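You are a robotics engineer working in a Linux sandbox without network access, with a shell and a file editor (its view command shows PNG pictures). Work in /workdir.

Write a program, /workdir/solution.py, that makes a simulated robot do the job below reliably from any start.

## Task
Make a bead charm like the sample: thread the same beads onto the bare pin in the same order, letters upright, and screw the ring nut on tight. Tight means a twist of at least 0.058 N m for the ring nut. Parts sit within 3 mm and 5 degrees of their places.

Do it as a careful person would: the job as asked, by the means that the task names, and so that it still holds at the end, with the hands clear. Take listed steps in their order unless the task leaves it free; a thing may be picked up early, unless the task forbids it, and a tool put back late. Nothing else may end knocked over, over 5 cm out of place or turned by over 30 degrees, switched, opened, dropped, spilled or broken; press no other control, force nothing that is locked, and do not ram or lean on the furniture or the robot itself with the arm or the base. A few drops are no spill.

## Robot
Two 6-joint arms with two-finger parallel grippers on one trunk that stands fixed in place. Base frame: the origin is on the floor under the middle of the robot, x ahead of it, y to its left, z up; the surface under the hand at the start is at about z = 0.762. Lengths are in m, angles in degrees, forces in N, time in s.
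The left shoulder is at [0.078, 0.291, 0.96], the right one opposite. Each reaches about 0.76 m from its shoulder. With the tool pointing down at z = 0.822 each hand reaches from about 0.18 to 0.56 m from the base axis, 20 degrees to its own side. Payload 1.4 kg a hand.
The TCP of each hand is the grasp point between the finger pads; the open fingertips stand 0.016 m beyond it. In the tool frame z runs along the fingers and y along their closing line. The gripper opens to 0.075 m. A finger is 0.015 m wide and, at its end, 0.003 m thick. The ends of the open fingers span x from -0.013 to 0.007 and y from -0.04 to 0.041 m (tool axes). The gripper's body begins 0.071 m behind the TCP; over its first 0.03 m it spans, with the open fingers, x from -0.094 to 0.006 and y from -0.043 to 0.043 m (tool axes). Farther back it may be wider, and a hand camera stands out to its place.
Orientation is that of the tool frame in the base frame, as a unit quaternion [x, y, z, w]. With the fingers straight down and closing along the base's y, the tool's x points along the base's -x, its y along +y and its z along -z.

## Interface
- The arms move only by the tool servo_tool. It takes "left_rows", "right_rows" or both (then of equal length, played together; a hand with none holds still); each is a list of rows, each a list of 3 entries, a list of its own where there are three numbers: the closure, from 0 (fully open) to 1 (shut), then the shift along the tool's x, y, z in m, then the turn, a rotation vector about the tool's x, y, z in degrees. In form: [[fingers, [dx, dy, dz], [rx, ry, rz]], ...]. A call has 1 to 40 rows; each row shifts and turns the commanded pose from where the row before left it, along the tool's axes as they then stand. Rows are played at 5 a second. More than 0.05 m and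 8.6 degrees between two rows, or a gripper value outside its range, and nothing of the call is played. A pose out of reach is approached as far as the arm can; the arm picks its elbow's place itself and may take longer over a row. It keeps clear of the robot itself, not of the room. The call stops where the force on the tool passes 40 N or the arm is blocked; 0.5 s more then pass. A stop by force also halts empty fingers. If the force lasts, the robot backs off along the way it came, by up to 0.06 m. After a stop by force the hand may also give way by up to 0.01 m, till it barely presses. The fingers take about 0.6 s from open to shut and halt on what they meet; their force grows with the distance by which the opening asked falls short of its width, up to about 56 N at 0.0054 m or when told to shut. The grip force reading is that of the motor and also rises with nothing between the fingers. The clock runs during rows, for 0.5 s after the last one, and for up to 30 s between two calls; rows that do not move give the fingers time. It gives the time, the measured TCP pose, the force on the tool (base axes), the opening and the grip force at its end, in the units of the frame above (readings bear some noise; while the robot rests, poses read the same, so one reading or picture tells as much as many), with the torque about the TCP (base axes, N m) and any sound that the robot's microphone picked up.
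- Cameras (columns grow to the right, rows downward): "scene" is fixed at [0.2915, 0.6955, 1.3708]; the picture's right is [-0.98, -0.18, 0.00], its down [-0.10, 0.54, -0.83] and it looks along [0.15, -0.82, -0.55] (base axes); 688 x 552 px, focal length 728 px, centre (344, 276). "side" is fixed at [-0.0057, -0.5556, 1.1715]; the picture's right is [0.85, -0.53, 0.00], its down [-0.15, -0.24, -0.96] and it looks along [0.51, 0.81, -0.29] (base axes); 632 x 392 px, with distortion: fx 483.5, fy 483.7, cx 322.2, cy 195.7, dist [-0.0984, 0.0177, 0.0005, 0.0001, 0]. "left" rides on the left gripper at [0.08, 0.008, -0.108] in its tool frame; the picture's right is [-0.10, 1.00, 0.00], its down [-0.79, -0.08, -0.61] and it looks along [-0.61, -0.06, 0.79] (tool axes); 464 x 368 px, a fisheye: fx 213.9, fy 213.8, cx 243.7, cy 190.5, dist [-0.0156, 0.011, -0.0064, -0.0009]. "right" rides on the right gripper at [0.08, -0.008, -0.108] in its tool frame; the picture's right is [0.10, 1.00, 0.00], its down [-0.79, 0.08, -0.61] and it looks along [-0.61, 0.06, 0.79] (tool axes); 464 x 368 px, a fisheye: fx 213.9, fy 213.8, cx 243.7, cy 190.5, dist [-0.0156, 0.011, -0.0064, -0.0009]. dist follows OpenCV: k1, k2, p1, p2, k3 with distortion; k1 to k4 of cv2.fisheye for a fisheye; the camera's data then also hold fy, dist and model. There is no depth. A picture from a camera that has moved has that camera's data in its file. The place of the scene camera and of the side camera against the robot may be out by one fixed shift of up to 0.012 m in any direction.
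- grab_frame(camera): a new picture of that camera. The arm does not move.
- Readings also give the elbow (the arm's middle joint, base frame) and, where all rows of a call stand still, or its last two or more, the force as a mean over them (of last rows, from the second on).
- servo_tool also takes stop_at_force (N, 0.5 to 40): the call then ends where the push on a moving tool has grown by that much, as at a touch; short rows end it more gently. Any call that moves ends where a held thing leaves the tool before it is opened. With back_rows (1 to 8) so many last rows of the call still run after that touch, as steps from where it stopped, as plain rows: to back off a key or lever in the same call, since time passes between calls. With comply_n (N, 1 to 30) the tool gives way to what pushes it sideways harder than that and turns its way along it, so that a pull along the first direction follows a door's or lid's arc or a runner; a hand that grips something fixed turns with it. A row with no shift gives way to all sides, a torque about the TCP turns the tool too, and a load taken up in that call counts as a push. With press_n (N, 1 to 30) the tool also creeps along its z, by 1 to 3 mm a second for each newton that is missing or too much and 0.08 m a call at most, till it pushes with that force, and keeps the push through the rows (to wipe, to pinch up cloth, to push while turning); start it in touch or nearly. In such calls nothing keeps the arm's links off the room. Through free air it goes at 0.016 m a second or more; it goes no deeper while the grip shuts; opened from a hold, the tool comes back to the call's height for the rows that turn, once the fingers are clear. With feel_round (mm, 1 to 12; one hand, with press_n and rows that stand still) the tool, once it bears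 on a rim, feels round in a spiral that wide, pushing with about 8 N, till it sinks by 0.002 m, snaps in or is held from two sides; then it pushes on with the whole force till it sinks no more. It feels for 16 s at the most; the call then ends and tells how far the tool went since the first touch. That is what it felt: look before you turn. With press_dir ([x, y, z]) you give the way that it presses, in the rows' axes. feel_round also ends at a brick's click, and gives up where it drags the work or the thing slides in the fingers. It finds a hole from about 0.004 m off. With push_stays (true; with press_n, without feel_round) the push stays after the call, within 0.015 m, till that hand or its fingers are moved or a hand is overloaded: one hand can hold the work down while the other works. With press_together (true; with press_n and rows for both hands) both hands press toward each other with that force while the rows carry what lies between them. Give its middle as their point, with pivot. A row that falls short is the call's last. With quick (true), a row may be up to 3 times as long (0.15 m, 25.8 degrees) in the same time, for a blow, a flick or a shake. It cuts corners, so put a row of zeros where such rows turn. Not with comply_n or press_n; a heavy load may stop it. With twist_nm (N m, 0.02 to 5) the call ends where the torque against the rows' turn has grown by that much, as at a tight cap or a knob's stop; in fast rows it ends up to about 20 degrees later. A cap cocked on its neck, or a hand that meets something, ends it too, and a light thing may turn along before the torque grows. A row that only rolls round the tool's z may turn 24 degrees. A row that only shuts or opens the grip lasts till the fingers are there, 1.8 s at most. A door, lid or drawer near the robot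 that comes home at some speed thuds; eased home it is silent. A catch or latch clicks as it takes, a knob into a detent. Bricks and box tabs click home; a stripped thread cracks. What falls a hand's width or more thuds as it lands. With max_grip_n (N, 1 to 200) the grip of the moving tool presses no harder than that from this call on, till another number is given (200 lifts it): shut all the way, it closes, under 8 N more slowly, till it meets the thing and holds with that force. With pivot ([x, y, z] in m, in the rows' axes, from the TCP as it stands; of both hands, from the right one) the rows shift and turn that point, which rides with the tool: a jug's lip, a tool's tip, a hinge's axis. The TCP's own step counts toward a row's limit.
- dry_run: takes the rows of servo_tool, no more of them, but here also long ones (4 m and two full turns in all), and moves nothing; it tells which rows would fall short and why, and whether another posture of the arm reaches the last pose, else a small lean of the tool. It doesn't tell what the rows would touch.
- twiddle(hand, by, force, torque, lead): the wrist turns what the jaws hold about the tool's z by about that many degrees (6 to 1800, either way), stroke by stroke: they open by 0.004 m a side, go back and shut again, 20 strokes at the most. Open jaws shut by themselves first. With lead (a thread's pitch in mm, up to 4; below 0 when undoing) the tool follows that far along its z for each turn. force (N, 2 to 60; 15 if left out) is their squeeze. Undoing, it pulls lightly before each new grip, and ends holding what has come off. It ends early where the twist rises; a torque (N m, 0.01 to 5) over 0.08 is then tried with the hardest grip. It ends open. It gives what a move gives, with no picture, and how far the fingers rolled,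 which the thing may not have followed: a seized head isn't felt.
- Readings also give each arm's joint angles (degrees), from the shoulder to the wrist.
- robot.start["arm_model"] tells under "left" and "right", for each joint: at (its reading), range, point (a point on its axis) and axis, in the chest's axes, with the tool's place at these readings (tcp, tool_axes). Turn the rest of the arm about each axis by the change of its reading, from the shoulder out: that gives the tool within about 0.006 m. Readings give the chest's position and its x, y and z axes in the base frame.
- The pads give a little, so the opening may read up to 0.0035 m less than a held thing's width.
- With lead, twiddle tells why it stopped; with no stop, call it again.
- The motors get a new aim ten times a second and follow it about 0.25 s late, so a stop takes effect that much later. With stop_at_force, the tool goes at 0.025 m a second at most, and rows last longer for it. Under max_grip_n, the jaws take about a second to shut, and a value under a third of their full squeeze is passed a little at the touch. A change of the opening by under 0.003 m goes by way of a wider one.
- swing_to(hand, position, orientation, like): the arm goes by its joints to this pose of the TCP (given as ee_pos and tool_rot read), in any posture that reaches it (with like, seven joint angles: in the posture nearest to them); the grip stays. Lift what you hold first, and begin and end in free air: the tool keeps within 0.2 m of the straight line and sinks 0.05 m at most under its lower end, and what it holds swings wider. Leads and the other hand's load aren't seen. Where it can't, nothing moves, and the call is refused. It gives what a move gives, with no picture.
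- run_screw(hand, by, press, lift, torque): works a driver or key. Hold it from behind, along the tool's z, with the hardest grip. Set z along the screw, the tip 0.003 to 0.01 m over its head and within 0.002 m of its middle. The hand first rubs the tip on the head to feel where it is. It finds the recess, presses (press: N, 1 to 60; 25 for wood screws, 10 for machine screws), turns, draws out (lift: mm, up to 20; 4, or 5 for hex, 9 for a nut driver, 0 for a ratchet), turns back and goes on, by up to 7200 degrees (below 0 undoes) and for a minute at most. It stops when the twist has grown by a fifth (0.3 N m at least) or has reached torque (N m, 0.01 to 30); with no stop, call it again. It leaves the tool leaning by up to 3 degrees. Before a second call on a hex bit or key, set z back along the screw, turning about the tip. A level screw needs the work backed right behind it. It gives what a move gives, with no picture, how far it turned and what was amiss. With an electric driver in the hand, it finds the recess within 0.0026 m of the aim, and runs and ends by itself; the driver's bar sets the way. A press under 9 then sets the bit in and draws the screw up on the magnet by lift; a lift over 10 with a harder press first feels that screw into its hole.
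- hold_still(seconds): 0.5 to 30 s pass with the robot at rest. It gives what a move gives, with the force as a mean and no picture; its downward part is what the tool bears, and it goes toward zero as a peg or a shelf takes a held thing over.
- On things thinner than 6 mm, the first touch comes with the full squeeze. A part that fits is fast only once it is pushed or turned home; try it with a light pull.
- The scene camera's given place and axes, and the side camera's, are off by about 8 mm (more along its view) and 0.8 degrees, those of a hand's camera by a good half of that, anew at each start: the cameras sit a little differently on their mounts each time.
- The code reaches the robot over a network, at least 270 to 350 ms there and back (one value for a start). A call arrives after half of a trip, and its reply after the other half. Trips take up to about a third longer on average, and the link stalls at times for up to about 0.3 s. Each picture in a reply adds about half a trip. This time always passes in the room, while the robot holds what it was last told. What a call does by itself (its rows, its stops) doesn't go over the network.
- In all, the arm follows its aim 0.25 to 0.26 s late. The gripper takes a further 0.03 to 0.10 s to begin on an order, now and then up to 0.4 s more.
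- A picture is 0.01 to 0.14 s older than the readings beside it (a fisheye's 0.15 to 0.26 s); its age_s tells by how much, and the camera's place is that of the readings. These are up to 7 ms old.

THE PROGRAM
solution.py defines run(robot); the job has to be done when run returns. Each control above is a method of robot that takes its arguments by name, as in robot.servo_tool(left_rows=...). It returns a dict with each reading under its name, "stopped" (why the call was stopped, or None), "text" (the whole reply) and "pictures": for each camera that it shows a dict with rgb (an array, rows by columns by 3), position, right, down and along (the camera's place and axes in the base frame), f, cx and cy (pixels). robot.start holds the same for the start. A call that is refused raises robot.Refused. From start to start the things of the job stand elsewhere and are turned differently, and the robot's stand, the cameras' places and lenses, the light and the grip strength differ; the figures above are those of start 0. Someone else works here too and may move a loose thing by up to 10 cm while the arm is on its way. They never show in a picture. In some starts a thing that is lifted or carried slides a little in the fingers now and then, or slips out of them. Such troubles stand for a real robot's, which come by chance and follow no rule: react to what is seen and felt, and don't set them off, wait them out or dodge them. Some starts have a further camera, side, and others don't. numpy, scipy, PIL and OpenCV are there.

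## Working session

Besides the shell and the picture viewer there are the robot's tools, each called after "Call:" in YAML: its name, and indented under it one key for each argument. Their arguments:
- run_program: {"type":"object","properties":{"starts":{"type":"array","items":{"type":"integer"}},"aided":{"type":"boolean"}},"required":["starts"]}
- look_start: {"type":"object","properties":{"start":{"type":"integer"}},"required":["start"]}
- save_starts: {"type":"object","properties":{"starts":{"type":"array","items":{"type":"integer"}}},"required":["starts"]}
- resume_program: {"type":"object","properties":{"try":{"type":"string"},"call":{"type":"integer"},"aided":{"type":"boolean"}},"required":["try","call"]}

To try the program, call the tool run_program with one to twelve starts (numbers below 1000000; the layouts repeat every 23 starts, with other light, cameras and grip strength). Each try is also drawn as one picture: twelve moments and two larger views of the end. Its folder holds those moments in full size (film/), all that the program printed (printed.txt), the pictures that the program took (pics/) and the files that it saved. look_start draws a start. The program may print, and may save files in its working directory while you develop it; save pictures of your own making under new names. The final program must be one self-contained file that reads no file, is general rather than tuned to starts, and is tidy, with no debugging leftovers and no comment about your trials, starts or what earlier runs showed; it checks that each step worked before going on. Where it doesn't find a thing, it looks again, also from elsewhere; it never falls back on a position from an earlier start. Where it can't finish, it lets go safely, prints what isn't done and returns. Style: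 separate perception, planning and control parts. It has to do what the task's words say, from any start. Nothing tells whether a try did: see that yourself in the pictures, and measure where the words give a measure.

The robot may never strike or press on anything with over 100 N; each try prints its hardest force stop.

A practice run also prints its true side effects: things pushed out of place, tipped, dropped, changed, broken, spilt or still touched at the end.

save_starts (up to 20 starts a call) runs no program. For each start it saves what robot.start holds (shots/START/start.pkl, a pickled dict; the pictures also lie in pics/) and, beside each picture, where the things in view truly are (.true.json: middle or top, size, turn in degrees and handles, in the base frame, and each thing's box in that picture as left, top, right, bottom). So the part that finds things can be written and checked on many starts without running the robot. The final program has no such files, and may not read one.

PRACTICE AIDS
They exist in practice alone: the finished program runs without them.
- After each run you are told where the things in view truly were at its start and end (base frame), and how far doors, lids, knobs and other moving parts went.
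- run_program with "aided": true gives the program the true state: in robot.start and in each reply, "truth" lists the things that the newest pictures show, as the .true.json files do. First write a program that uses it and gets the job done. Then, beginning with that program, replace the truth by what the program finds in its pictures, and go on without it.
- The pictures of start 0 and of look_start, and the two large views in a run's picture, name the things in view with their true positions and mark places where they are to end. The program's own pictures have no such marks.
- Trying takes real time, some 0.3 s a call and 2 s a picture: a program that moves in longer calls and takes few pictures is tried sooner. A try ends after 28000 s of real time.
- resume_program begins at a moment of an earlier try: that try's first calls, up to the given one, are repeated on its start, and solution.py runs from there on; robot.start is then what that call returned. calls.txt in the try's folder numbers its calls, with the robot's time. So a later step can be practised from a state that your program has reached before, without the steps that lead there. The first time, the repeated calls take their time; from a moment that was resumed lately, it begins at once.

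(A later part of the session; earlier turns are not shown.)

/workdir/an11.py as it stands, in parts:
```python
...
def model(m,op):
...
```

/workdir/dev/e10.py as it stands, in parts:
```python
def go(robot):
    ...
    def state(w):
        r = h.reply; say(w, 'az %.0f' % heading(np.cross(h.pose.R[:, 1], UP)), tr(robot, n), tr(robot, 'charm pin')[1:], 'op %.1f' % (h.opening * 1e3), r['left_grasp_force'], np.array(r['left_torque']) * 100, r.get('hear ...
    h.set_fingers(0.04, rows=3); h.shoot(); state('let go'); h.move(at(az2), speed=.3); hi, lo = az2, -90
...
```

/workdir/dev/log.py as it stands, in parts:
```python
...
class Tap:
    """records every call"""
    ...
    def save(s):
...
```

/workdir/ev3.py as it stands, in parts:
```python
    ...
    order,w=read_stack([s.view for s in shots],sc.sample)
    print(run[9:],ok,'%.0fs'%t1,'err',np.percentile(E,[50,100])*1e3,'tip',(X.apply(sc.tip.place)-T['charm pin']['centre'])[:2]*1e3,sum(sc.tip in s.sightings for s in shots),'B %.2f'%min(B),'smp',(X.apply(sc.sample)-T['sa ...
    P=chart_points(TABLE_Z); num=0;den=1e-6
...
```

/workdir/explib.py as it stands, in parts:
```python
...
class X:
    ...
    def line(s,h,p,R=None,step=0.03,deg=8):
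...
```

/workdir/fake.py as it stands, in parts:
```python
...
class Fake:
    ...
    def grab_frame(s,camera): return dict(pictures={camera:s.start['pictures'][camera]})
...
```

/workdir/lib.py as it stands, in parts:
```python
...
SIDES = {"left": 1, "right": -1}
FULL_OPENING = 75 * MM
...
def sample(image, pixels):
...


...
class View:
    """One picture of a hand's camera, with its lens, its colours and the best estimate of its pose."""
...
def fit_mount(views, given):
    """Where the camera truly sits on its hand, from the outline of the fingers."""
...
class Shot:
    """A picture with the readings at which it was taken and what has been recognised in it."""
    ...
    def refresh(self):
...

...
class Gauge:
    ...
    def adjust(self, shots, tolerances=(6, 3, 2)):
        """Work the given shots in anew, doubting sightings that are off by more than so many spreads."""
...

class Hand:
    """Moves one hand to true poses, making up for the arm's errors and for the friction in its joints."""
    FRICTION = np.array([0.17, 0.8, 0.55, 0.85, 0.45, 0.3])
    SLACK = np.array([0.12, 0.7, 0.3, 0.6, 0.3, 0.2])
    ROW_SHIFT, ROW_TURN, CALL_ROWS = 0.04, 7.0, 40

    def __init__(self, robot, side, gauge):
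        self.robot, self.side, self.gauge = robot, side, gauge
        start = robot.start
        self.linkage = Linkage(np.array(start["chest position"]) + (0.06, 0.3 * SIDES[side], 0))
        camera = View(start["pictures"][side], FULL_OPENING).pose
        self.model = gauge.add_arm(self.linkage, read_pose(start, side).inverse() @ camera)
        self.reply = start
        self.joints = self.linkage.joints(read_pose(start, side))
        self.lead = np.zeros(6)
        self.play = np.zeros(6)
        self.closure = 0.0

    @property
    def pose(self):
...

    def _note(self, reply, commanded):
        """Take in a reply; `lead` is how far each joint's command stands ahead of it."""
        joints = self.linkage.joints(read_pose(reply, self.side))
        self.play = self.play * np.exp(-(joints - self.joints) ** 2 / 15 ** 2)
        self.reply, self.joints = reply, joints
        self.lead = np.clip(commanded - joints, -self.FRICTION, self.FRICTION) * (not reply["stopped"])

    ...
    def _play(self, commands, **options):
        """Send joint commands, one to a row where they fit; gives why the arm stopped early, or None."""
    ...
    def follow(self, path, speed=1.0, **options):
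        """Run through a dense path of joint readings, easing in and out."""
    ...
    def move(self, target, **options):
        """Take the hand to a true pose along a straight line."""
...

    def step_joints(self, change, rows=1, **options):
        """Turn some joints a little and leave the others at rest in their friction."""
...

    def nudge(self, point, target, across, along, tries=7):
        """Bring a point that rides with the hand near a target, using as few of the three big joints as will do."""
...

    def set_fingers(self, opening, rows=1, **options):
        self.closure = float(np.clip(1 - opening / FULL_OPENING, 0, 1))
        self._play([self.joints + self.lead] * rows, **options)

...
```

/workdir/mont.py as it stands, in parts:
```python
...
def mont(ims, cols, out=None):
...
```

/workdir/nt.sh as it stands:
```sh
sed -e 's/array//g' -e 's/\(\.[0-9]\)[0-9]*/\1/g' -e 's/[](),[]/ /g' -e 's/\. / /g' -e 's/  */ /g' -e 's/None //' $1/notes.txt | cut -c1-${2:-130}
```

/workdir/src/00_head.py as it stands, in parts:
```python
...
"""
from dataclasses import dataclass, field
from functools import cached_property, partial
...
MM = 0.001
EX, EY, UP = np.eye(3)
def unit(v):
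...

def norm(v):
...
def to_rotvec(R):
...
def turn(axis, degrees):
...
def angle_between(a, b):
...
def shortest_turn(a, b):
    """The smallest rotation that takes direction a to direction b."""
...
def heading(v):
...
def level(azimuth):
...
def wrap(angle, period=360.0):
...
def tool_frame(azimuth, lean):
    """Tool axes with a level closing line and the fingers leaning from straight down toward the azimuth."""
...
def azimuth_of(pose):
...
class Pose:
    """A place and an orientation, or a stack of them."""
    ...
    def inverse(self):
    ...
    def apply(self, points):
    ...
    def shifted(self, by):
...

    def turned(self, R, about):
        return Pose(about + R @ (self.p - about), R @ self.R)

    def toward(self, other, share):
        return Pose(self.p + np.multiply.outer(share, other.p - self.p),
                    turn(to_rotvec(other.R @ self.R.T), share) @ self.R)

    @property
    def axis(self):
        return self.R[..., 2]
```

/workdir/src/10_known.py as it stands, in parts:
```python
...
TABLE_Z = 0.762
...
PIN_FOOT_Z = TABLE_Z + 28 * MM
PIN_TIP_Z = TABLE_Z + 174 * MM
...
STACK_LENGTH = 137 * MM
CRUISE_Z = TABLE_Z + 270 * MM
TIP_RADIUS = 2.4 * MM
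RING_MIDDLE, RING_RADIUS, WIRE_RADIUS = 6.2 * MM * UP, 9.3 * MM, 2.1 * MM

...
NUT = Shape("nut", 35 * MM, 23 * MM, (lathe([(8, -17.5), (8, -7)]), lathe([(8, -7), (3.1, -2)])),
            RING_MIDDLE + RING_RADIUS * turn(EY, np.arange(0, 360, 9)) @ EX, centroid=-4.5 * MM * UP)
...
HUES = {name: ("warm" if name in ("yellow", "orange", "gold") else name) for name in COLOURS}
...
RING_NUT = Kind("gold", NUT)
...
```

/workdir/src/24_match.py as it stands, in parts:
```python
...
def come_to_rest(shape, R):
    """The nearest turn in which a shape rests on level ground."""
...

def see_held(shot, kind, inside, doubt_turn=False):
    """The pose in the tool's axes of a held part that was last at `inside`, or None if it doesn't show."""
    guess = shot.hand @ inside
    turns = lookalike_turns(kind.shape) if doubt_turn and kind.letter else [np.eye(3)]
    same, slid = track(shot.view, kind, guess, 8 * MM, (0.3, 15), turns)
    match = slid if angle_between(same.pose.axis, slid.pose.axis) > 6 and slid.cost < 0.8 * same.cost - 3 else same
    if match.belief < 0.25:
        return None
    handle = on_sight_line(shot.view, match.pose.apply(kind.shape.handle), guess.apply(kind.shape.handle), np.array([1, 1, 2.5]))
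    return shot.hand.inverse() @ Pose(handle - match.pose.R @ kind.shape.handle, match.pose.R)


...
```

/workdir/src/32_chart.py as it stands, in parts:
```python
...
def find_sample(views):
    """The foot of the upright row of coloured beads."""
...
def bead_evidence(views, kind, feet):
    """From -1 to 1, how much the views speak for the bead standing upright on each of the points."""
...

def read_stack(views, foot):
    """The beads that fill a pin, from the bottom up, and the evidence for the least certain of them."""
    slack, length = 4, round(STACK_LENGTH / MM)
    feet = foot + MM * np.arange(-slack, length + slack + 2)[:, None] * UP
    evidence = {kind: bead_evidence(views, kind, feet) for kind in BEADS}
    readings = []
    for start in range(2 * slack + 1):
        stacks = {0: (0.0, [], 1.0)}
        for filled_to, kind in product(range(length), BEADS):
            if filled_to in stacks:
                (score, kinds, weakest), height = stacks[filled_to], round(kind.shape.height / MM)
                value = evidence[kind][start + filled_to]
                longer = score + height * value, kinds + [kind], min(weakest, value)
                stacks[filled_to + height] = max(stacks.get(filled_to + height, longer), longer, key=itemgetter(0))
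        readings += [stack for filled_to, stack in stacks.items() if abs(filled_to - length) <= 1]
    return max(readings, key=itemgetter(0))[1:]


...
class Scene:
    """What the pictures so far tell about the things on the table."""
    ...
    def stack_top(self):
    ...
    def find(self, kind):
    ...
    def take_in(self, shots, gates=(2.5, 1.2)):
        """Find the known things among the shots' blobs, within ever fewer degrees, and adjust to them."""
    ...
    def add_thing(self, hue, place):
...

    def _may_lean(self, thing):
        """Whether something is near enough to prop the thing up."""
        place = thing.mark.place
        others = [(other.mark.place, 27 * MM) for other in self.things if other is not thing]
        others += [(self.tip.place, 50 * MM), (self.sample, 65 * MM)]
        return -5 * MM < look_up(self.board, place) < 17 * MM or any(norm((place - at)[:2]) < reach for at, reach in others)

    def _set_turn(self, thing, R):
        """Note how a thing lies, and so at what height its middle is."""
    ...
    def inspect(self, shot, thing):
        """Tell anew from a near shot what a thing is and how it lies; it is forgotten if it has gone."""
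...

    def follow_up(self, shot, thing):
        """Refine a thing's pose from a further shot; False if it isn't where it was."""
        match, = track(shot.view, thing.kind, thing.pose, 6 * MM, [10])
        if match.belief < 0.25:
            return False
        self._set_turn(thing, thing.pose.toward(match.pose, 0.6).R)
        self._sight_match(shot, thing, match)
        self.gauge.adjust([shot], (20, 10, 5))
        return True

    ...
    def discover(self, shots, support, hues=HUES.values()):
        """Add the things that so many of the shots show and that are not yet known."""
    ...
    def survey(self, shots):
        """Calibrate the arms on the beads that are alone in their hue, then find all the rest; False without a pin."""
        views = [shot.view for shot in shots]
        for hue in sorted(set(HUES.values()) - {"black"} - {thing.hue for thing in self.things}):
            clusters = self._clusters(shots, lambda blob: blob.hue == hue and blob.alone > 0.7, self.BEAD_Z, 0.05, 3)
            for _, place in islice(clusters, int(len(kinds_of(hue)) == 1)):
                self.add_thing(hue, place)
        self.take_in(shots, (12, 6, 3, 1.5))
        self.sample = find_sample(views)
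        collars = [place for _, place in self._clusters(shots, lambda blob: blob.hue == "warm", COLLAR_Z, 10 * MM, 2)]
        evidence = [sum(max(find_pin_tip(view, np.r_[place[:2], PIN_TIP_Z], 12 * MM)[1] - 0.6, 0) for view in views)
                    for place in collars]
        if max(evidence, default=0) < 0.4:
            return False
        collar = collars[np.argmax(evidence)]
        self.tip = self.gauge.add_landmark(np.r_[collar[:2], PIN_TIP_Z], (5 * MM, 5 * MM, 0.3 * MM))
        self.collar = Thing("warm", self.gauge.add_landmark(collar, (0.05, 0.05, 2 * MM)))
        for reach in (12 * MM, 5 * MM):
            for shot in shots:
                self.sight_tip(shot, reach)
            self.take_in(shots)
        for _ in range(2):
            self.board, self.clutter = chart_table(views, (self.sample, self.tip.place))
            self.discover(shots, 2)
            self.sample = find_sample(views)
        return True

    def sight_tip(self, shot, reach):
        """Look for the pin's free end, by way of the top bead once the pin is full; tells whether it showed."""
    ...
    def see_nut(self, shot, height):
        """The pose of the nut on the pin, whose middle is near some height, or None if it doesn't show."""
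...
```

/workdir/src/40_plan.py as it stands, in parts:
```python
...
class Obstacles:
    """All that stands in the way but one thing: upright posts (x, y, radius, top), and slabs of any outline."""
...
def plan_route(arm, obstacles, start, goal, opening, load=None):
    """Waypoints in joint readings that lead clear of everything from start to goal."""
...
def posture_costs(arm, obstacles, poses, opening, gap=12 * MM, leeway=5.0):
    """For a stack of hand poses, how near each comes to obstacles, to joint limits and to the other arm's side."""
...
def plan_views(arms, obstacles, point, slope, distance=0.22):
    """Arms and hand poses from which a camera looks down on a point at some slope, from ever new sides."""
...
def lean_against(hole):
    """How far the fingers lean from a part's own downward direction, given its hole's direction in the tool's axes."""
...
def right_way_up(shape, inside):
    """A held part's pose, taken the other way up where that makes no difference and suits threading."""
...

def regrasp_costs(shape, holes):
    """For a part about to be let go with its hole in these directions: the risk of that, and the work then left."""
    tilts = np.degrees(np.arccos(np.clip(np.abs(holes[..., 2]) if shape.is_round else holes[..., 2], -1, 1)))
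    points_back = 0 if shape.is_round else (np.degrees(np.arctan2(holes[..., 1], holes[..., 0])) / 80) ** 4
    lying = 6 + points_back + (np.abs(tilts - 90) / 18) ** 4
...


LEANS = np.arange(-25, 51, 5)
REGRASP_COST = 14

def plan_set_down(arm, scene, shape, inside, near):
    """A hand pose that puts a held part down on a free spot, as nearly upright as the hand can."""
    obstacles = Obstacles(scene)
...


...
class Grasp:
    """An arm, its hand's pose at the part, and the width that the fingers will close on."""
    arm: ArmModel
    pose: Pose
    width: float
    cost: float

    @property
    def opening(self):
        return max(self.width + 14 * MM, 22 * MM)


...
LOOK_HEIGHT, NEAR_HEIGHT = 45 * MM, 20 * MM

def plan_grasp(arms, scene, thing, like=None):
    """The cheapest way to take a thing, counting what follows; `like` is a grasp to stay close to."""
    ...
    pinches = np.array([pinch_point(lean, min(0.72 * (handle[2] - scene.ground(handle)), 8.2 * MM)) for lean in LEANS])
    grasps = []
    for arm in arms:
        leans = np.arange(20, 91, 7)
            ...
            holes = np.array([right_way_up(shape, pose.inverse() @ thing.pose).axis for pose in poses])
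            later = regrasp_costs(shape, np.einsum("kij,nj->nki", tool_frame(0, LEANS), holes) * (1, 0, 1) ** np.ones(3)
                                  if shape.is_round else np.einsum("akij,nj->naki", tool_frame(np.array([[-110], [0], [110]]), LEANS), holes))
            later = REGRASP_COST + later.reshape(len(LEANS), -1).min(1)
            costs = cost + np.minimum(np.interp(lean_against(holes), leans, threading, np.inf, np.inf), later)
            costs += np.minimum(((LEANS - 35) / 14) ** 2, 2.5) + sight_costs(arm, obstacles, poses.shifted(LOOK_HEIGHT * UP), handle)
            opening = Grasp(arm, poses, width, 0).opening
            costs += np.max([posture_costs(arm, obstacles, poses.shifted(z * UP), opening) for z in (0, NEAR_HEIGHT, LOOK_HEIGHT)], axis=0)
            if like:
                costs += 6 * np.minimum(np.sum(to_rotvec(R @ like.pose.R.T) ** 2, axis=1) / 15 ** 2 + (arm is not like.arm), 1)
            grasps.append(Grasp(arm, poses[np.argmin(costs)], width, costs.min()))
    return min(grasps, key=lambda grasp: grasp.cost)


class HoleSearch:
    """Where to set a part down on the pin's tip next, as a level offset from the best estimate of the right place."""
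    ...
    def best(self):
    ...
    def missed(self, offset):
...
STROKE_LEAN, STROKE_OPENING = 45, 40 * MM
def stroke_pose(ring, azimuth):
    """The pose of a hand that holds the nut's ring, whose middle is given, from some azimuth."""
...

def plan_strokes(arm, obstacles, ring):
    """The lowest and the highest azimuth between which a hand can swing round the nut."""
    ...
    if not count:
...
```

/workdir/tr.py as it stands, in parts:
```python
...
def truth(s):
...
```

```bash
cd /workdir && python - <<'EOF'
def sub(path, a, b, n=1):
    s=open(path).read(); assert s.count(a)>=1, (path,a); open(path,'w').write(s.replace(a,b) if n==0 else s.replace(a,b,n))
p='src/40_plan.py'
s=open(p).read()
a=s.index('            later = regrasp_costs(shape, np.einsum'); b=s.index('            costs = cost + np.minimum(np.interp')
s=s[:a]+'''            later = REGRASP_COST + regrasp_costs(shape, holes @ put_downs.transpose(0, 2, 1)).min(0)
'''+s[b:]
s=s.replace('''    grasps = []
''','''    grasps, put_downs = [], tool_frame(np.array([[-110], [110]]), LEANS).reshape(-1, 3, 3)
''')
open(p,'w').write(s)
p='src/50_control.py'
sub(p,'''class Hand:''','''class Setback(Exception):
    """A step has failed in a way that a new attempt may mend."""


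@dataclass(eq=False)
class Load:
    """A part in a hand: its pose in the tool's axes and the grasp that took it."""
    kind: Kind
    inside: Pose
    grasp: Grasp

    @property
    def foot(self):
        return self.inside.apply(self.kind.shape.foot)

    @property
    def ball(self):
        return np.r_[self.inside.p, self.kind.shape.radius]


class Hand:''')
sub(p,'''        self.closure = 0.0
''','''        self.closure = 0.0
        self.load = None
''')
sub(p,'''    def _note(''','''    @property
    def holds(self):
        """Whether the fingers stand as far apart as their load is wide."""
        width = self.load.grasp.width
        return max(width - 5 * MM, 0.5 * width) < self.opening < width + 2.5 * MM

    def _note(''')
s=open(p).read()
s=s[:s.index('    def set_fingers')]+'''    def sink(self, point, to_height, rows=3):
        """Lower a point that rides with the hand by the shoulder alone, which keeps it on a smooth line."""
        place = self.pose.apply(point)
        angle = np.degrees((place[2] - to_height) / norm((place - self.linkage.base)[:2]))
        return self.step_joints(angle * np.eye(6)[1], rows)

    def aim_fingers(self, opening):
        """Have the fingers go to an opening during the next move."""
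        self.closure = float(np.clip(1 - opening / FULL_OPENING, 0, 1))

    def set_fingers(self, opening, rows=4, **options):
        self.aim_fingers(opening)
        self._play([self.joints + self.lead] * rows, **options)

    def shoot(self):
        view = View(self.robot.grab_frame(camera=self.side)["pictures"][self.side], self.opening)
        shot = Shot(self.model, view, self.joints, self.play)
        shot.refresh()
        return shot


'''
open(p,'w').write(s)
EOF
cat > src/60_job.py <<'EOF'
# ======================================================================================
# The job
# ======================================================================================

class Unfinished(Exception):
    """The job can't be finished."""


class Job:
    # For the left hand: x, y, azimuth, lean and finger opening; the varied openings serve to calibrate the camera
    SURVEY = [(0.30, 0.28, -10, 10, 75 * MM), (0.30, 0.10, -20, 14, 30 * MM), (0.42, 0.08, -5, 35, 75 * MM),
              (0.38, 0.15, 30, 32, 10 * MM), (0.46, 0.30, -5, 35, 50 * MM), (0.44, 0.28, -65, 35, 75 * MM)]
    WIDE_SURVEY = [(0.28, 0.20, -50, 10, FULL_OPENING), (0.36, 0.05, -40, 20, FULL_OPENING), (0.50, 0.10, -10, 25, FULL_OPENING),
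                   (0.42, 0.20, 50, 20, FULL_OPENING), (0.42, 0.38, 20, 20, FULL_OPENING), (0.30, 0.36, 60, 15, FULL_OPENING)]
    ATTEMPTS, PECKS, STROKES = 10, 16, 45
    CARRY_GRIP, TWIST_GRIP = 25, 12

    def __init__(self, robot):
        self.robot, self.scene = robot, Scene()
        self.hands = [Hand(robot, side, self.scene.gauge) for side in SIDES]
        self.arms = [hand.model for hand in self.hands]
        self.knows_pin, self.last_seen, self.order, self.is_tight = set(), {}, None, False

    def do(self):
        self.survey()
        for kind in [*self.order, RING_NUT]:
            self.add(kind)
        self.tighten()
        self.check_charm()

    # ---- Getting about

    def hand_of(self, arm):
        return self.hands[self.arms.index(arm)]

    def travel(self, hand, joints):
        route = [joints]
        if self.scene.clutter is not None:
            opening = max(hand.opening, FULL_OPENING * (1 - hand.closure))
            route = plan_route(hand.model, Obstacles(self.scene), hand.joints, joints, opening, hand.load.ball if hand.load else None)
        self.heed(hand.travel(route))

    @staticmethod
    def heed(stopped):
        if stopped:
            raise Setback(stopped)

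    def park(self, hand):
        joints = hand.model.joints(Pose(np.array([0.28, 0.32 * SIDES[hand.side], CRUISE_Z]), tool_frame(0, 15)))
        if np.abs(hand.joints - joints).max() > 6:
            self.travel(hand, joints)

    def go(self, hand, pose):
        """Take a hand to a pose, with the other hand out of the way."""
        for other in self.hands:
            if other is not hand:
                self.park(other)
        self.travel(hand, hand.model.joints(pose))

    def look(self, hand):
        shot = hand.shoot()
        self.scene.take_in([shot])
        hand.play = shot.play
        return shot

    # ---- Looking round

    def sweep(self, hand, stations):
        shots, side = [], SIDES[hand.side]
        for x, y, azimuth, lean, opening in stations:
            hand.aim_fingers(opening)
            self.go(hand, Pose(np.array([x, side * y, CRUISE_Z]), tool_frame(side * azimuth, lean)))
            shots.append(hand.shoot())
        return shots

    def look_at(self, point, slope, count):
        """Shots of a point from several sides."""
        shots = []
        for arm, pose in islice(plan_views(self.arms, Obstacles(self.scene), point, slope), count):
            hand = self.hand_of(arm)
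            hand.aim_fingers(FULL_OPENING)
            self.go(hand, pose)
            shots.append(self.look(hand))
        return shots

    def survey(self):
        """Calibrate the cameras, find the pin and the parts, and read the sample."""
        scene, shots = self.scene, []
        for hand in self.hands:
            if hand.pose.p[2] < CRUISE_Z - 30 * MM:
                self.heed(hand.move(Pose(np.r_[hand.pose.p[:2], CRUISE_Z], tool_frame(hand.joints[0], 32))))
        for hand in self.hands:
            own = self.sweep(hand, self.SURVEY)
            hand.model.mount = fit_mount([shot.view for shot in own], hand.model.mount)
            for shot in own:
                shot.refresh()
            shots += own
        if not scene.survey(shots):
            shots += [shot for hand in self.hands for shot in self.sweep(hand, self.WIDE_SURVEY)]
            if not scene.survey(shots):
                raise Unfinished("the bare pin wasn't found")
        order, evidence = read_stack([shot.view for shot in shots], scene.sample)
        if evidence < 0.1 or len(set(order)) < len(order):
            shots += self.look_at(scene.sample + STACK_LENGTH / 2 * UP, 25, 3)
            scene.sample = find_sample([shot.view for shot in shots])
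            order, evidence = read_stack([shot.view for shot in shots], scene.sample)
        if evidence < -0.1:
            raise Unfinished("the sample couldn't be read")
        self.order = order

    def locate(self, kind):
        """A part on the table; if none is known, it is sought where it last was, and then everywhere."""
        searches = [lambda: self.look_at(self.last_seen[kind], 55, 3)] * (kind in self.last_seen)
        searches += [lambda stations=stations: [shot for hand in self.hands for shot in self.sweep(hand, stations)]
                     for stations in (self.SURVEY, self.WIDE_SURVEY)]
        for search in searches:
            if self.scene.find(kind):
                break
            shots = search()
            self.scene.take_in(shots)
            self.scene.discover(shots, 2)
            if not self.scene.find(kind):
                self.scene.discover(shots, 1, [HUES[kind.colour]])
        if not self.scene.find(kind):
            raise Unfinished(f"the {kind} wasn't found")
        return self.scene.find(kind)

    # ---- Picking up and putting down

    def approach(self, kind):
        """Bring a hand over a part, and make sure there of what it is and how it lies."""
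        scene, grasp = self.scene, None
        for _ in range(self.ATTEMPTS):
            thing = self.locate(kind)
            self.last_seen[kind] = thing.mark.place
            grasp = grasp or plan_grasp(self.arms, scene, thing)
            hand = self.hand_of(grasp.arm)
            hand.aim_fingers(grasp.opening)
            self.go(hand, grasp.pose.shifted(LOOK_HEIGHT * UP))
            shot = self.look(hand)
            scene.inspect(shot, thing)
            if thing is not scene.find(kind):
                scene.discover([shot], 1, [thing.hue])
                grasp = None
                continue
            hand.play = shot.play
            planned, grasp = grasp, plan_grasp(self.arms, scene, thing, grasp)
            if grasp.is_near(planned):
                return hand, thing, grasp
        raise Setback(f"no steady view of the {kind}")

    def pick(self, kind):
        hand, thing, grasp = self.approach(kind)
        hand.aim_fingers(grasp.opening)
        self.heed(hand.move(grasp.pose.shifted(NEAR_HEIGHT * UP), speed=0.5))
        for height, speed in ((NEAR_HEIGHT, 0.2), (0, None)):
            hand.nudge(np.zeros(3), grasp.pose.p + height * UP, 1.2 * MM, 1.5 * MM)
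            shot = self.look(hand)
            if not self.scene.follow_up(shot, thing):
                raise Setback(f"the {kind} is no longer between the fingers")
            hand.play, grasp = shot.play, grasp.brought_to(thing)
            if speed:
                self.heed(hand.move(grasp.pose, speed=speed))
        hand.nudge(np.zeros(3), grasp.pose.p, 1.2 * MM, 1.0 * MM)
        hand.set_fingers(0, rows=6, max_grip_n=self.CARRY_GRIP)
        hand.load = Load(kind, gripped(kind.shape, hand.pose.inverse() @ thing.pose), grasp)
        self.scene.things.remove(thing)
        self.check_load(hand)
        self.heed(hand.move(hand.pose.shifted(50 * MM * UP), speed=0.5))
        self.check_load(hand, doubt_turn=True)
        return hand

    def check_load(self, hand, doubt_turn=False):
        """See how the load sits in the fingers now; gives the shot."""
        load, shot = hand.load, hand.shoot()
        inside = see_held(shot, load.kind, load.inside, doubt_turn) if hand.holds else None
        if inside is None:
            raise Setback(f"the {load.kind} isn't held as it should be")
        load.inside = right_way_up(load.kind.shape, inside)
        return shot

    def let_go(self, hand):
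        """Open the fingers and lift them clear."""
        hand.set_fingers(max(hand.load.grasp.opening, hand.opening + 8 * MM))
        hand.load = None
        hand.move(hand.pose.shifted(40 * MM * UP), speed=0.5)

    def set_down(self, hand):
        load, scene = hand.load, self.scene
        pose = plan_set_down(hand.model, scene, load.kind.shape, load.inside, hand.pose.p)
        self.go(hand, pose.shifted(LOOK_HEIGHT * UP))
        self.look(hand)
        self.heed(hand.move(pose.shifted(4 * MM * UP), speed=0.3))
        hand.nudge(np.zeros(3), pose.p, 5 * MM, MM)
        scene.note_put_down(load.kind, hand.pose @ load.inside)
        self.let_go(hand)

    def recover(self):
        """Get the hands empty and clear after a setback."""
        for hand in self.hands:
            if hand.load:
                self.last_seen[hand.load.kind] = np.r_[hand.pose.p[:2], Scene.BEAD_Z]
            if hand.load and hand.opening > 2 * MM and hand.pose.p[2] > TABLE_Z + 35 * MM:
                hand.move(hand.pose.shifted(30 * MM * UP), speed=0.3)
                try:
                    self.set_down(hand)
                except Setback:
                    pass
            if hand.load:
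                self.let_go(hand)
            elif hand.pose.p[2] < CRUISE_Z - 60 * MM:
                hand.move(hand.pose.shifted(30 * MM * UP), speed=0.5)

    # ---- Threading

    def add(self, kind):
        """Get one more part onto the pin."""
        for _ in range(self.ATTEMPTS):
            try:
                hand = self.pick(kind)
                if self.plan_threading(hand)[1] > REGRASP_COST + 8:
                    self.set_down(hand)
                    continue
                self.thread(hand)
                if kind is RING_NUT:
                    self.start_nut(hand)
                else:
                    self.drop_bead(hand)
                self.scene.stack.append(kind)
                return
            except Setback:
                self.recover()
        raise Unfinished(f"the {kind} couldn't be put on the pin")

    def plan_threading(self, hand):
        scene, load = self.scene, hand.load
        return plan_threading(hand.model, Obstacles(scene, scene.tip), scene.tip.place, load.kind.shape, load.inside)

    def hover(self, hand, azimuth, height, reach=5 * MM):
        """Hold the load upright over the pin and look at both; tells whether the pin showed."""
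        self.heed(hand.move(hover_pose(hand.load, self.scene.tip.place + height * UP, azimuth), speed=0.6))
        shot = self.check_load(hand)
        self.scene.take_in([shot])
        return self.settle_on_pin(hand, shot, reach)

    def settle_on_pin(self, hand, shot, reach):
        shows = self.scene.sight_tip(shot, reach)
        self.scene.gauge.adjust([shot], (20, 8, 4))
        hand.play = shot.play
        return shows

    def depth_on_pin(self, hand):
        """How far the load's foot is below the pin's tip."""
        shot = self.check_load(hand)
        if hand.load.kind is RING_NUT:
            self.settle_on_pin(hand, shot, 7 * MM)
        return self.scene.tip.place[2] - hand.pose.apply(hand.load.foot)[2]

    def thread(self, hand):
        """Set the load down on the pin's tip, a little elsewhere each time, until the pin goes into its hole."""
        scene, load = self.scene, hand.load
        pose, _ = self.plan_threading(hand)
        azimuth = azimuth_of(pose)
        self.go(hand, pose.shifted(35 * MM * UP))
        for swing in (35, -35) if hand not in self.knows_pin else ():
            self.hover(hand, azimuth + swing, 20 * MM, 9 * MM)
        self.knows_pin.add(hand)
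        self.hover(hand, azimuth, 20 * MM, 9 * MM)
        search = HoleSearch(azimuth)
        for _ in range(self.PECKS):
            if not self.hover(hand, azimuth, 13 * MM) and not self.hover(hand, azimuth, 20 * MM, 10 * MM):
                raise Setback("the pin's tip doesn't show")
            hand.nudge(load.foot, scene.tip.place + search.best() + 4 * MM * UP, 0.5 * MM, 1.5 * MM)
            tried = hand.pose.apply(load.foot) - scene.tip.place
            hand.sink(load.foot, PIN_TIP_Z - 8 * MM)
            if self.has_entered(hand):
                return
            search.missed(tried)
        raise Setback("the pin doesn't go into the hole")

    def has_entered(self, hand):
        """Whether the pin is in the load's hole; a bead is then lowered far enough to be let go."""
        depth = self.depth_on_pin(hand)
        if hand.load.kind is RING_NUT or depth < 2.5 * MM:
            return depth > 2.5 * MM
        wanted = min(12 * MM, PIN_TIP_Z - self.scene.stack_top[2] - 3 * MM)
        for _ in range(3):
            if depth < wanted - 3 * MM:
                hand.sink(hand.load.foot, PIN_TIP_Z - wanted)
                depth = self.depth_on_pin(hand)
        return depth >= wanted - 4 * MM and norm((hand.pose.apply(hand.load.foot) - self.scene.tip.place)[:2]) < 9 * MM

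    def drop_bead(self, hand):
        """Let a threaded bead slide down the pin, and see that it has."""
        scene, kind, azimuth = self.scene, hand.load.kind, azimuth_of(hand.pose)
        self.let_go(hand)
        self.last_seen[kind] = np.r_[scene.tip.place[:2], Scene.BEAD_Z]
        self.go(hand, Pose(scene.tip.place + 35 * MM * UP - 55 * MM * level(azimuth), tool_frame(azimuth, 22)))
        if stack_evidence([self.look(hand).view], kind, scene.stack_top) < 0.1:
            views = [shot.view for shot in self.look_at(scene.stack_top, 30, 2)]
            if stack_evidence(views, kind, scene.stack_top) < 0:
                raise Setback(f"the {kind} isn't on the pin")

    # ---- The nut

    def ring(self):
        return np.r_[self.scene.tip.place[:2], self.nut_height] + RING_MIDDLE

    def twist(self, hand, by, speed, torque):
        """Turn the hand clockwise about the pin; gives why it stopped early, or None."""
        angles = -np.linspace(0, by, 30)[1:]
        swings = Pose(self.ring() + np.outer(angles / 360, THREAD_PITCH * UP), turn(UP, angles))
        poses = swings @ hand.pose.shifted(-self.ring())
        return hand.follow(hand.model.joints(poses), speed=speed, twist_nm=torque)

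    def start_nut(self, hand):
        """Turn the nut onto the thread as far as the wrist goes before letting go of it."""
        self.nut_hand, self.nut_height = hand, (hand.pose @ hand.load.inside).p[2]
        low, _ = plan_strokes(hand.model, Obstacles(self.scene, self.scene.tip), self.ring())
        self.twist(hand, np.clip(azimuth_of(hand.pose) - low, 5, 45), 0.5, 0.15)
        hand.set_fingers(STROKE_OPENING)
        hand.load = None

    def face_ring(self, hand, azimuth):
        """Swing the open hand round the nut and look; gives the azimuth, modulo 180, of the ring's plane."""
        hand.follow(hand.model.joints(stroke_pose(self.ring(), np.linspace(azimuth_of(hand.pose), azimuth, 30))))
        shot = self.look(hand)
        self.settle_on_pin(hand, shot, 5 * MM)
        nut = self.scene.see_nut(shot, self.nut_height)
        if nut is None:
            raise Unfinished("the nut doesn't show on the pin")
        self.nut_height += 0.6 * (nut.p[2] - self.nut_height)
        return heading(nut.R[:, 0])

    def tighten(self):
        """Turn the nut stroke by stroke, until it sits on the beads and twice stands up to the twist."""
        hand = self.nut_hand
        low, high = plan_strokes(hand.model, Obstacles(self.scene, self.scene.tip), self.ring())
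        ring, wary, refusals = self.face_ring(hand, high), 0, 0
        for _ in range(self.STROKES):
            lag = (ring - high + 15) % 180 - 15
            start = high if lag < 60 or (lag < 100 and not wary) else high + lag - 180
            if abs(azimuth_of(hand.pose) - start) > 8:
                ring = self.face_ring(hand, start)
            hand.nudge(np.zeros(3), stroke_pose(self.ring(), azimuth_of(hand.pose)).p, 1.2 * MM, 1.5 * MM)
            hand.set_fingers(0, rows=5, max_grip_n=self.TWIST_GRIP)
            gripping, start = hand.opening > 2 * MM, azimuth_of(hand.pose)
            stopped = self.twist(hand, min(start - low, 40 if wary else 180), 0.25 if wary else 0.6, 0.2 if wary else 0.15)
            end, opening = azimuth_of(hand.pose), hand.opening
            hand.set_fingers(STROKE_OPENING, rows=3)
            before, ring = ring, self.face_ring(hand, high)
            advance = (before - ring + 30) % 180 - 30
            balked = "torque" in (stopped or "") or wrap(advance - (start - end), 180) < -25
            refusals = refusals + 1 if gripping and wary and balked and advance < 25 else 0
            wary = 3 if balked else max(wary - 1, 0)
            if refusals >= 2 and self.nut_height + NUT.foot[2] < self.scene.stack_top[2] + 2.5 * MM:
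                self.is_tight = True
                break
        hand.move(hand.pose.shifted(50 * MM * UP), speed=0.5)
        if not self.is_tight:
            raise Unfinished("the nut didn't come tight")

    # ---- The end

    def check_charm(self):
        foot = np.r_[self.scene.tip.place[:2], PIN_FOOT_Z]
        made, _ = read_stack([shot.view for shot in self.look_at(foot + STACK_LENGTH / 2 * UP, 25, 2)], foot)
        if made != self.order:
            raise Unfinished("the charm doesn't look like the sample: " + ", ".join(map(str, made)))

    def clear_hands(self):
        for hand in self.hands:
            try:
                self.park(hand)
            except Setback as setback:
                print(f"The {hand.side} hand stopped short of its resting place: {setback}")

    def undone(self):
        if self.order is None:
            return ["the whole charm"]
        steps = [f"put on the {kind}" for kind in [*self.order, RING_NUT][len(self.scene.stack):]]
        return steps + ["tighten the nut"] * (not self.is_tight)


def run(robot):
    job = Job(robot)
    try:
        job.do()
        print("The charm is made and its nut is tight.")
    except (Unfinished, Setback, robot.Refused) as trouble:
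        job.recover()
        print(f"Stopped: {trouble}. Not done: {'; '.join(job.undone()) or 'the final check'}.")
    job.clear_hands()
EOF
python - <<'EOF'
def sub(path, a, b, n=1):
    s=open(path).read(); assert s.count(a)>=1, (path,a); open(path,'w').write(s.replace(a,b) if n==0 else s.replace(a,b,n))
p='/workdir/src/40_plan.py'
sub(p,'''    """An arm, its hand's pose at the part, and the width that the fingers will close on."""
    arm: ArmModel
    pose: Pose
    width: float
    cost: float

    @property
    def opening(self):
        return max(self.width + 14 * MM, 22 * MM)
''','''    """An arm, its hand's pose at a part, the part's pose, and the width that the fingers will close on."""
    arm: ArmModel
    pose: Pose
    part: Pose
    width: float
    cost: float

    @property
    def opening(self):
        return opening_for(self.width)

    def is_near(self, other):
        return self.arm is other.arm and norm(self.pose.p - other.pose.p) < 20 * MM and norm(to_rotvec(self.pose.R @ other.pose.R.T)) < 25

    def brought_to(self, thing):
        """The same grasp for the part as it is now known to lie."""
        shape = thing.kind.shape
        spin = 0 if shape.is_round else to_rotvec(thing.R @ self.part.R.T)[2]
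        handle, new_handle = self.part.apply(shape.handle), thing.pose.apply(shape.handle)
        return replace(self, pose=self.pose.turned(turn(UP, spin), handle).shifted(new_handle - handle), part=thing.pose)


def opening_for(width):
    return max(width + 14 * MM, 22 * MM)


def gripped(shape, inside):
    """How a part lies in the tool's axes once the pads have centred and squared it."""
    if shape.is_round:
        across = unit(EY - inside.axis[1] * inside.axis)
    else:
        across = max(np.r_[inside.R.T, -inside.R.T], key=itemgetter(1))
    R, handle = shortest_turn(across, EY) @ inside.R, inside.apply(shape.handle) * (1, 0, 1)
    return right_way_up(shape, Pose(handle - R @ shape.handle, R))
''')
sub(p,'''            opening = Grasp(arm, poses, width, 0).opening
            costs += np.max([posture_costs(arm, obstacles, poses.shifted(z * UP), opening) for z in (0, NEAR_HEIGHT, LOOK_HEIGHT)], axis=0)
''','''            costs += np.max([posture_costs(arm, obstacles, poses.shifted(z * UP), opening_for(width))
                             for z in (0, NEAR_HEIGHT, LOOK_HEIGHT)], axis=0)
''')
sub(p,'Grasp(arm, poses[np.argmin(costs)], width, costs.min())','Grasp(arm, poses[np.argmin(costs)], thing.pose, width, costs.min())')
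sub(p,'''def regrasp_costs(''','''def hover_pose(load, point, azimuth):
    """The pose of a hand at some azimuth that holds its load upright with its foot on a point."""
    R = tool_frame(azimuth, lean_against(load.inside.axis))
    R = shortest_turn(R @ load.inside.axis, UP) @ R
    return Pose(point - R @ load.foot, R)


def regrasp_costs(''')
sub('/workdir/src/00_head.py','import dataclass, field','import dataclass, field, replace')
sub('/workdir/src/10_known.py','TIP_RADIUS = 2.4 * MM\n','TIP_RADIUS, THREAD_PITCH = 2.4 * MM, 0.8 * MM\n')
p='/workdir/src/32_chart.py'
sub(p,'''def read_stack(''','''def stack_evidence(views, kind, foot):
    """How much the views speak for the bead standing within a few millimetres of a point on a pin."""
    return bead_evidence(views, kind, foot + MM * np.arange(-4, 5)[:, None] * UP).max()


def read_stack(''')
sub(p,'''    def _may_lean(''','''    def note_put_down(self, kind, pose):
        thing = self.add_thing(HUES[kind.colour], pose.apply(kind.shape.centroid))
        thing.kind, thing.belief = kind, 1.0
        self._set_turn(thing, come_to_rest(kind.shape, pose.R))

    def _may_lean(''')
EOF
cat > dev/trace.py <<'EOF'
import time as _time, traceback as _tb
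_f = open('notes.txt', 'w')
TAP = None; JOB = None; _stack = []
def _fmt(x):
    if isinstance(x, np.ndarray): return ','.join('%.1f' % v for v in x.ravel())
    if isinstance(x, (float, np.floating)): return '%.2f' % x
    return str(x)
def say(*a): print(*map(_fmt, a), file=_f, flush=True)
def now(): return max(r.get('t', 0) for _, _, r, _ in TAP.log[-3:])
def tru(kind):
    t = TAP.truth.get(str(kind)); return t
def tc(kind):
    t = tru(kind); return np.array(t['centre']) if t else np.full(3, np.nan)
def tys(kind):
    t = tru(kind); return 'y%.0f t%.0f' % (t['yaw'], t['tilt']) if t else ''
def ttip(): return np.r_[tc('charm pin')[:2], PIN_TIP_Z]
def tilt_of(R): return np.degrees(np.arccos(np.clip(R[2, 2], -1, 1)))
def wrapfn(owner, name, after=None, before=None, tag=False):
    f = owner[name] if isinstance(owner, dict) else getattr(owner, name)
    def g(*a, **k):
        if tag: _stack.append(name); TAP.tag = '/'.join(_stack)
        if before: before(*a, **k)
        try: r = f(*a, **k)
        except (Setback, Unfinished) as e:
            if not getattr(e, 'told', 0): say('!!', name, type(e).__name__, e); e.told = 1
            raise
        finally:
            if tag: _stack.pop(); TAP.tag = '/'.join(_stack)
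        if after: after(r, *a, **k)
        return r
    if isinstance(owner, dict): owner[name] = g
    else: setattr(owner, name, g)
G = globals()
def _surveyed(r, job):
    sc = job.scene; say('survey t', now(), 'tip', (sc.tip.place - ttip())[:2] * 1e3, ''.join(k.letter or k.colour[0] for k in job.order), 'things', len(sc.things), 'missing', [str(k) for k in job.order + [RING_NUT] if not sc.find(k)])
def _grasp(g, arms, sc, th, like=None):
    say(' plan', 'LR'[arms.index(g.arm)], 'az %.0f lean %.0f eff %.0f cost %.1f' % (azimuth_of(g.pose), np.degrees(np.arcsin(g.pose.R[2, 0] * -1)), lean_against(right_way_up(th.kind.shape, g.pose.inverse() @ th.pose).axis), g.cost), 'at', th.pose.p * 1e3, 'err', (th.pose.p - tc(th.kind)) * 1e3, 'y%.0f t%.0f' % (heading(th.R[:, 0]), tilt_of(th.R)), '/', tys(th.kind), 'B', th.belief)
_last = {}
def _held(r, shot, kind, inside, doubt=False):
    m = _last['track']; _last['shot'] = shot
    P = shot.hand @ r if r else None
    if r is None or norm(r.p - inside.p) > 1.2 * MM or angle_between(r.axis, inside.axis) > 3 or 'pick' in _stack:
        say('  held', 'LOST' if r is None else (r.p - inside.p) * 1e3, '' if r is None else 'turn %.0f t%.0f' % (angle_between(r.axis, inside.axis), tilt_of(P.R)), '/', tys(kind), 'B', m[0].belief, 'cost %.0f %.0f ang %.0f' % (m[0].cost, m[1].cost, angle_between(m[0].pose.axis, m[1].pose.axis)), 'op', shot.view.opening * 1e3)
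def _relerr(job, hand):
    "believed minus true place of the load against the tip: depth, side, up"
    ld = hand.load; e = ((hand.pose @ ld.inside).p - job.scene.tip.place) - (tc(ld.kind) - ttip())
    return turn(UP, -azimuth_of(hand.pose)) @ e * 1e3
def _hover(r, job, hand, az, h, reach=0): say('  hover %.0f %.0f' % (az, h * 1e3), r, 'clar', _last.get('tip', 0), 'err', _relerr(job, hand), tys(hand.load.kind))
def _depth(r, job, hand):
    k = hand.load.kind; say('   depth', r * 1e3, 'true', (PIN_TIP_Z - tc(k)[2] + k.shape.height / 2) * 1e3, 'off', turn(UP, -azimuth_of(hand.pose))[:2, :2] @ (tc(k) - tc('charm pin'))[:2] * 1e3, 'pin', tys('charm pin'))
def _ring(r, job, hand, az): say('  ring az %.0f ring %.0f' % (az, r % 180), '/ %.0f' % (tru(RING_NUT)['yaw'] % 180 if tru(RING_NUT) else -1), 'z', job.nut_height * 1e3, tc(RING_NUT)[2] * 1e3, 'B', _last['track'][0].belief)
def _twist(r, job, hand, by, speed, tq): say('  twist by %.0f' % by, 'end %.0f' % azimuth_of(hand.pose), 'op', _last['op'], hand.opening * 1e3, 'F', hand.reply[hand.side + '_grasp_force'], (r or '')[:70][28:])
wrapfn(Job, 'survey', _surveyed, tag=True)
wrapfn(Job, 'add', before=lambda job, k: say('==', k, 't', now(), 'cpu %.0f' % _time.process_time()))
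for _n in ('approach', 'pick', 'thread', 'drop_bead', 'start_nut', 'tighten', 'check_charm', 'travel', 'check_load'): wrapfn(Job, _n, tag=_n not in ('travel', 'check_load'))
for _n in ('set_down', 'recover', 'look_at', 'sweep'): wrapfn(Job, _n, before=lambda *a, n=_n: 'survey' in _stack[:1] and n == 'sweep' or say(' >', n), tag=True)
wrapfn(G, 'plan_grasp', _grasp)
wrapfn(G, 'track', lambda r, *a, **k: _last.update(track=r))
wrapfn(G, 'find_pin_tip', lambda r, *a, **k: _last.update(tip=r[1]))
wrapfn(G, 'see_held', _held)
wrapfn(G, 'stack_evidence', lambda r, v, k, f: say('  stack', r, 'true z', tc(k)[2] * 1e3, tys(k)))
wrapfn(G, 'read_stack', lambda r, *a: say(' read', ''.join(k.letter or k.colour[0] for k in r[0]), r[1]))
wrapfn(G, 'plan_strokes', lambda r, *a: say(' range', np.array(r)))
wrapfn(Scene, 'inspect', lambda r, sc, shot, th: th in sc.things or say(' gone'))
wrapfn(Scene, 'follow_up', lambda r, sc, shot, th: say('  follow', r, 'err', (th.pose.p - tc(th.kind)) * 1e3, 'y%.0f t%.0f' % (heading(th.R[:, 0]), tilt_of(th.R)), 'B', _last['track'][0].belief))
wrapfn(HoleSearch, 'best', lambda r, s: say('  aim', np.array([norm(r) * 1e3])))
wrapfn(Job, 'hover', _hover, tag=True)
wrapfn(Job, 'depth_on_pin', _depth, tag=True)
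wrapfn(Job, 'face_ring', _ring, tag=True)
wrapfn(Job, 'twist', _twist, before=lambda job, hand, *a: _last.update(op=hand.opening * 1e3))
_run = run
def run(robot):
    global TAP
    TAP = Tap(robot)
    try: _run(TAP)
    except Exception: say(_tb.format_exc()); print(_tb.format_exc()[-900:])
    finally: say('end t', now(), 'calls', len(TAP.log), 'cpu %.0f' % _time.process_time()); TAP.save()
EOF
sh mk.sh trace && python -c "import solution" && python -m pyflakes lib.py 2>/dev/null | head; wc -l lib.py
```

```text
2152 lib.py
```

Call:
run_program:
  starts: [4]
  aided: true

```text
start 4: the program ran to its end; ended at 527 s after 322 calls; force stops 0; side effects: none; picture: runs/017_start4/film.png
truly, at the start (base frame, m): black disc bead middle [0.244, 0.241, 0.768], turned -154.0 degrees; teal barrel bead middle [0.414, -0.049, 0.773], turned -107.0 degrees; green letter bead middle [0.474, 0.017, 0.771], turned 0.0 degrees; yellow letter bead middle [0.351, 0.083, 0.771], turned -16.0 degrees; orange letter bead middle [0.317, 0.342, 0.771], turned -51.0 degrees; pink letter bead middle [0.337, -0.004, 0.771], turned -170.0 degrees; white disc bead middle [0.434, 0.182, 0.774], turned -144.0 degrees; purple round bead middle [0.603, 0.199, 0.771], turned -102.0 degrees; ring nut middle [0.396, -0.114, 0.779], turned 124.0 degrees; red round bead middle [0.358, 0.23, 0.777], turned -91.0 degrees; yellow disc bead middle [0.303, 0.175, 0.774], turned -90.0 degrees; bead board middle [0.385, 0.23, 0.765], turned -90.0 degrees; white letter bead middle [0.413, 0.285, 0.777], turned -82.0 degrees; blue barrel bead middle [0.468, 0.23, 0.779], turned -99.0 degrees; charm pin middle [0.41, 0.055, 0.855], turned -90.0 degrees; sample charm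 middle [0.61, -0.051, 0.866], turned -127.0 degrees
truly, at the end (base frame, m): black disc bead middle [0.455, -0.093, 0.768], turned 104.0 degrees; teal barrel bead middle [0.414, -0.049, 0.773], turned -107.0 degrees; green letter bead middle [0.474, 0.017, 0.771], turned 0.0 degrees; yellow letter bead middle [0.351, 0.083, 0.771], turned -16.0 degrees; orange letter bead middle [0.317, 0.342, 0.771], turned -51.0 degrees; pink letter bead middle [0.337, -0.004, 0.771], turned -170.0 degrees; white disc bead middle [0.434, 0.182, 0.774], turned -144.0 degrees; purple round bead middle [0.603, 0.199, 0.771], turned -102.0 degrees; ring nut middle [0.396, -0.114, 0.779], turned 124.0 degrees; red round bead middle [0.358, 0.23, 0.777], turned -91.0 degrees; white letter bead middle [0.413, 0.285, 0.777], turned -82.0 degrees; yellow disc bead middle [0.303, 0.175, 0.774], turned -90.0 degrees; bead board middle [0.385, 0.23, 0.765], turned -90.0 degrees; folder middle [0.345, 0.529, 0.81], turned -88.0 degrees; folder middle [0.345, 0.533, 0.8], turned -93.0 degrees; blue barrel bead middle [0.468, 0.23, 0.779], turned -99.0 degrees
Stopped: the black disc bead couldn't be put on the pin. Not done: put on the black disc bead; put on the teal barrel bead; put on the green letter bead; put on the yellow letter bead; put on the orange letter bead; put on the pink letter bead; put on the white disc bead; put on the purple round bead; put on the ring nut; tighten the nut.
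```

```bash
cd /workdir && head -40 runs/017_start4/notes.txt | cut -c1-170
```

```text
 read btEKAMwp 0.20
survey t 40.60 tip -6.4,-5.2 btEKAMwp things 15 missing []
== black disc bead t 40.60 cpu 60
 plan R az 120 lean 45 eff 45 cost 2.6 at 241.5,238.6,768.3 err -2.5,-2.4,0.3 y-0 t0 / y-154 t0 B 0.68
 plan R az 120 lean 45 eff 45 cost 3.4 at 239.9,238.8,768.1 err -4.1,-2.2,0.1 y-0 t0 / y-154 t0 B 0.96
  follow True err -3.9,-2.2,0.1 y-0 t0 B 0.97
  follow True err -3.9,-2.1,0.1 y-0 t0 B 0.94
  held 0.1,-0.2,0.1 turn 0 t0 / y-154 t0 B 0.87 cost 102 92 ang 8 op 24.70
  held -3.6,-6.4,-3.5 turn 42 t41 / y-154 t1 B 0.70 cost 609 298 ang 42 op 24.70
  held 2.3,5.3,1.0 turn 35 t33 / y151 t41 B 0.73 cost 976 764 ang 35 op 23.70
  hover 79 20 False clar 0.59 err 17.4,31.8,0.5 y151 t41
  held 2.0,1.3,4.2 turn 25 t29 / y88 t30 B 0.83 cost 284 73 ang 24 op 23.70
  hover 9 20 False clar 0.38 err -24.1,29.8,-4.5 y88 t30
  hover 44 20 False clar 0.37 err -3.4,38.1,-3.4 y123 t4
  hover 44 13 False clar 0.17 err -2.6,38.6,-3.4 y124 t2
  hover 44 20 False clar 0.18 err -3.0,38.3,-4.0 y124 t3
!! thread Setback the pin's tip doesn't show
 > recover
 > set_down
 plan R az 29 lean 35 eff 35 cost 0.0 at 440.2,-101.0,769.2 err -7.8,-6.0,1.2 y-81 t0 / y109 t0 B 1.00
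 plan R az 30 lean 35 eff 35 cost 0.4 at 434.1,-102.1,768.0 err -13.9,-7.1,-0.0 y-0 t0 / y109 t0 B 0.97
  follow True err -13.7,-7.0,-0.0 y-0 t0 B 0.91
  follow False err -13.6,-7.1,0.0 y-0 t0 B 0.11
!! pick Setback the black disc bead is no longer between the fingers
 > recover
 plan R az 40 lean 35 eff 35 cost 0.0 at 434.4,-102.1,768.0 err -13.6,-7.1,0.0 y-0 t0 / y109 t0 B 0.97
 plan R az 40 lean 35 eff 35 cost 0.1 at 434.3,-103.0,767.9 err -13.7,-8.0,-0.1 y-0 t0 / y109 t0 B 0.97
  follow True err -13.7,-8.1,-0.1 y-0 t0 B 0.98
  follow True err -13.7,-8.1,-0.3 y-0 t0 B 0.98
  held -0.2,0.2,-0.3 turn 0 t0 / y110 t0 B 0.95 cost 86 84 ang 2 op 24.10
  held -0.1,-0.3,-0.1 turn 0 t1 / y110 t1 B 0.97 cost 63 52 ang 4 op 24.10
  hover 50 20 False clar 0.20 err -5.2,38.2,-1.3 y120 t1
  hover 50 13 False clar 0.17 err -5.3,38.5,-1.6 y120 t0
  hover 50 20 False clar 0.30 err -5.6,39.0,-2.1 y120 t1
!! thread Setback the pin's tip doesn't show
 > recover
 > set_down
 plan R az 29 lean 35 eff 35 cost 0.0 at 439.6,-101.6,768.4 err -14.4,-7.6,0.4 y-11 t0 / y100 t0 B 1.00
 plan R az 30 lean 35 eff 35 cost 0.0 at 439.7,-100.9,768.0 err -14.3,-6.9,-0.0 y-0 t0 / y100 t0 B 0.97
  follow True err -14.2,-7.1,-0.1 y-0 t0 B 0.97
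```

```bash
cd /workdir && cat mont.py; cat > pv.py <<'EOF'
"""pv.py RUN tagfilter first count [crop] : montage of logged pictures"""
import sys; from ld import *; from mont import mont
run='runs/'+sys.argv[1]; st,P=raw(run); sel=[(i,p,tag) for i,(c,p,r,tag,T) in enumerate(P) if sys.argv[2] in tag]
a=int(sys.argv[3]); sel=sel[a:][:int(sys.argv[4])]; ims=[]
for i,p,tag in sel:
    im=p['rgb'][::-1,::-1,::-1].copy()
    if len(sys.argv)>5: im=cv2.resize(im[120:250,155:285],None,fx=2,fy=2,interpolation=cv2.INTER_CUBIC)
    cv2.putText(im,'%d %s'%(i,tag[-22:]),(2,12),0,.4,(0,255,0)); ims.append(im)
mont(ims,6 if len(sys.argv)>5 else 3,'v/a.png')
EOF
python pv.py 017_start4 '' 14 6
```

```text
import sys, cv2, numpy as np
def mont(ims, cols, out=None):
    h=max(i.shape[0] for i in ims); w=max(i.shape[1] for i in ims)
    rows=(len(ims)+cols-1)//cols
    M=np.zeros((rows*h,cols*w,3),np.uint8)
    for k,i in enumerate(ims):
        M[(k//cols)*h:(k//cols)*h+i.shape[0],(k%cols)*w:(k%cols)*w+i.shape[1]]=i
    if out: cv2.imwrite(out,M)
    return M
```

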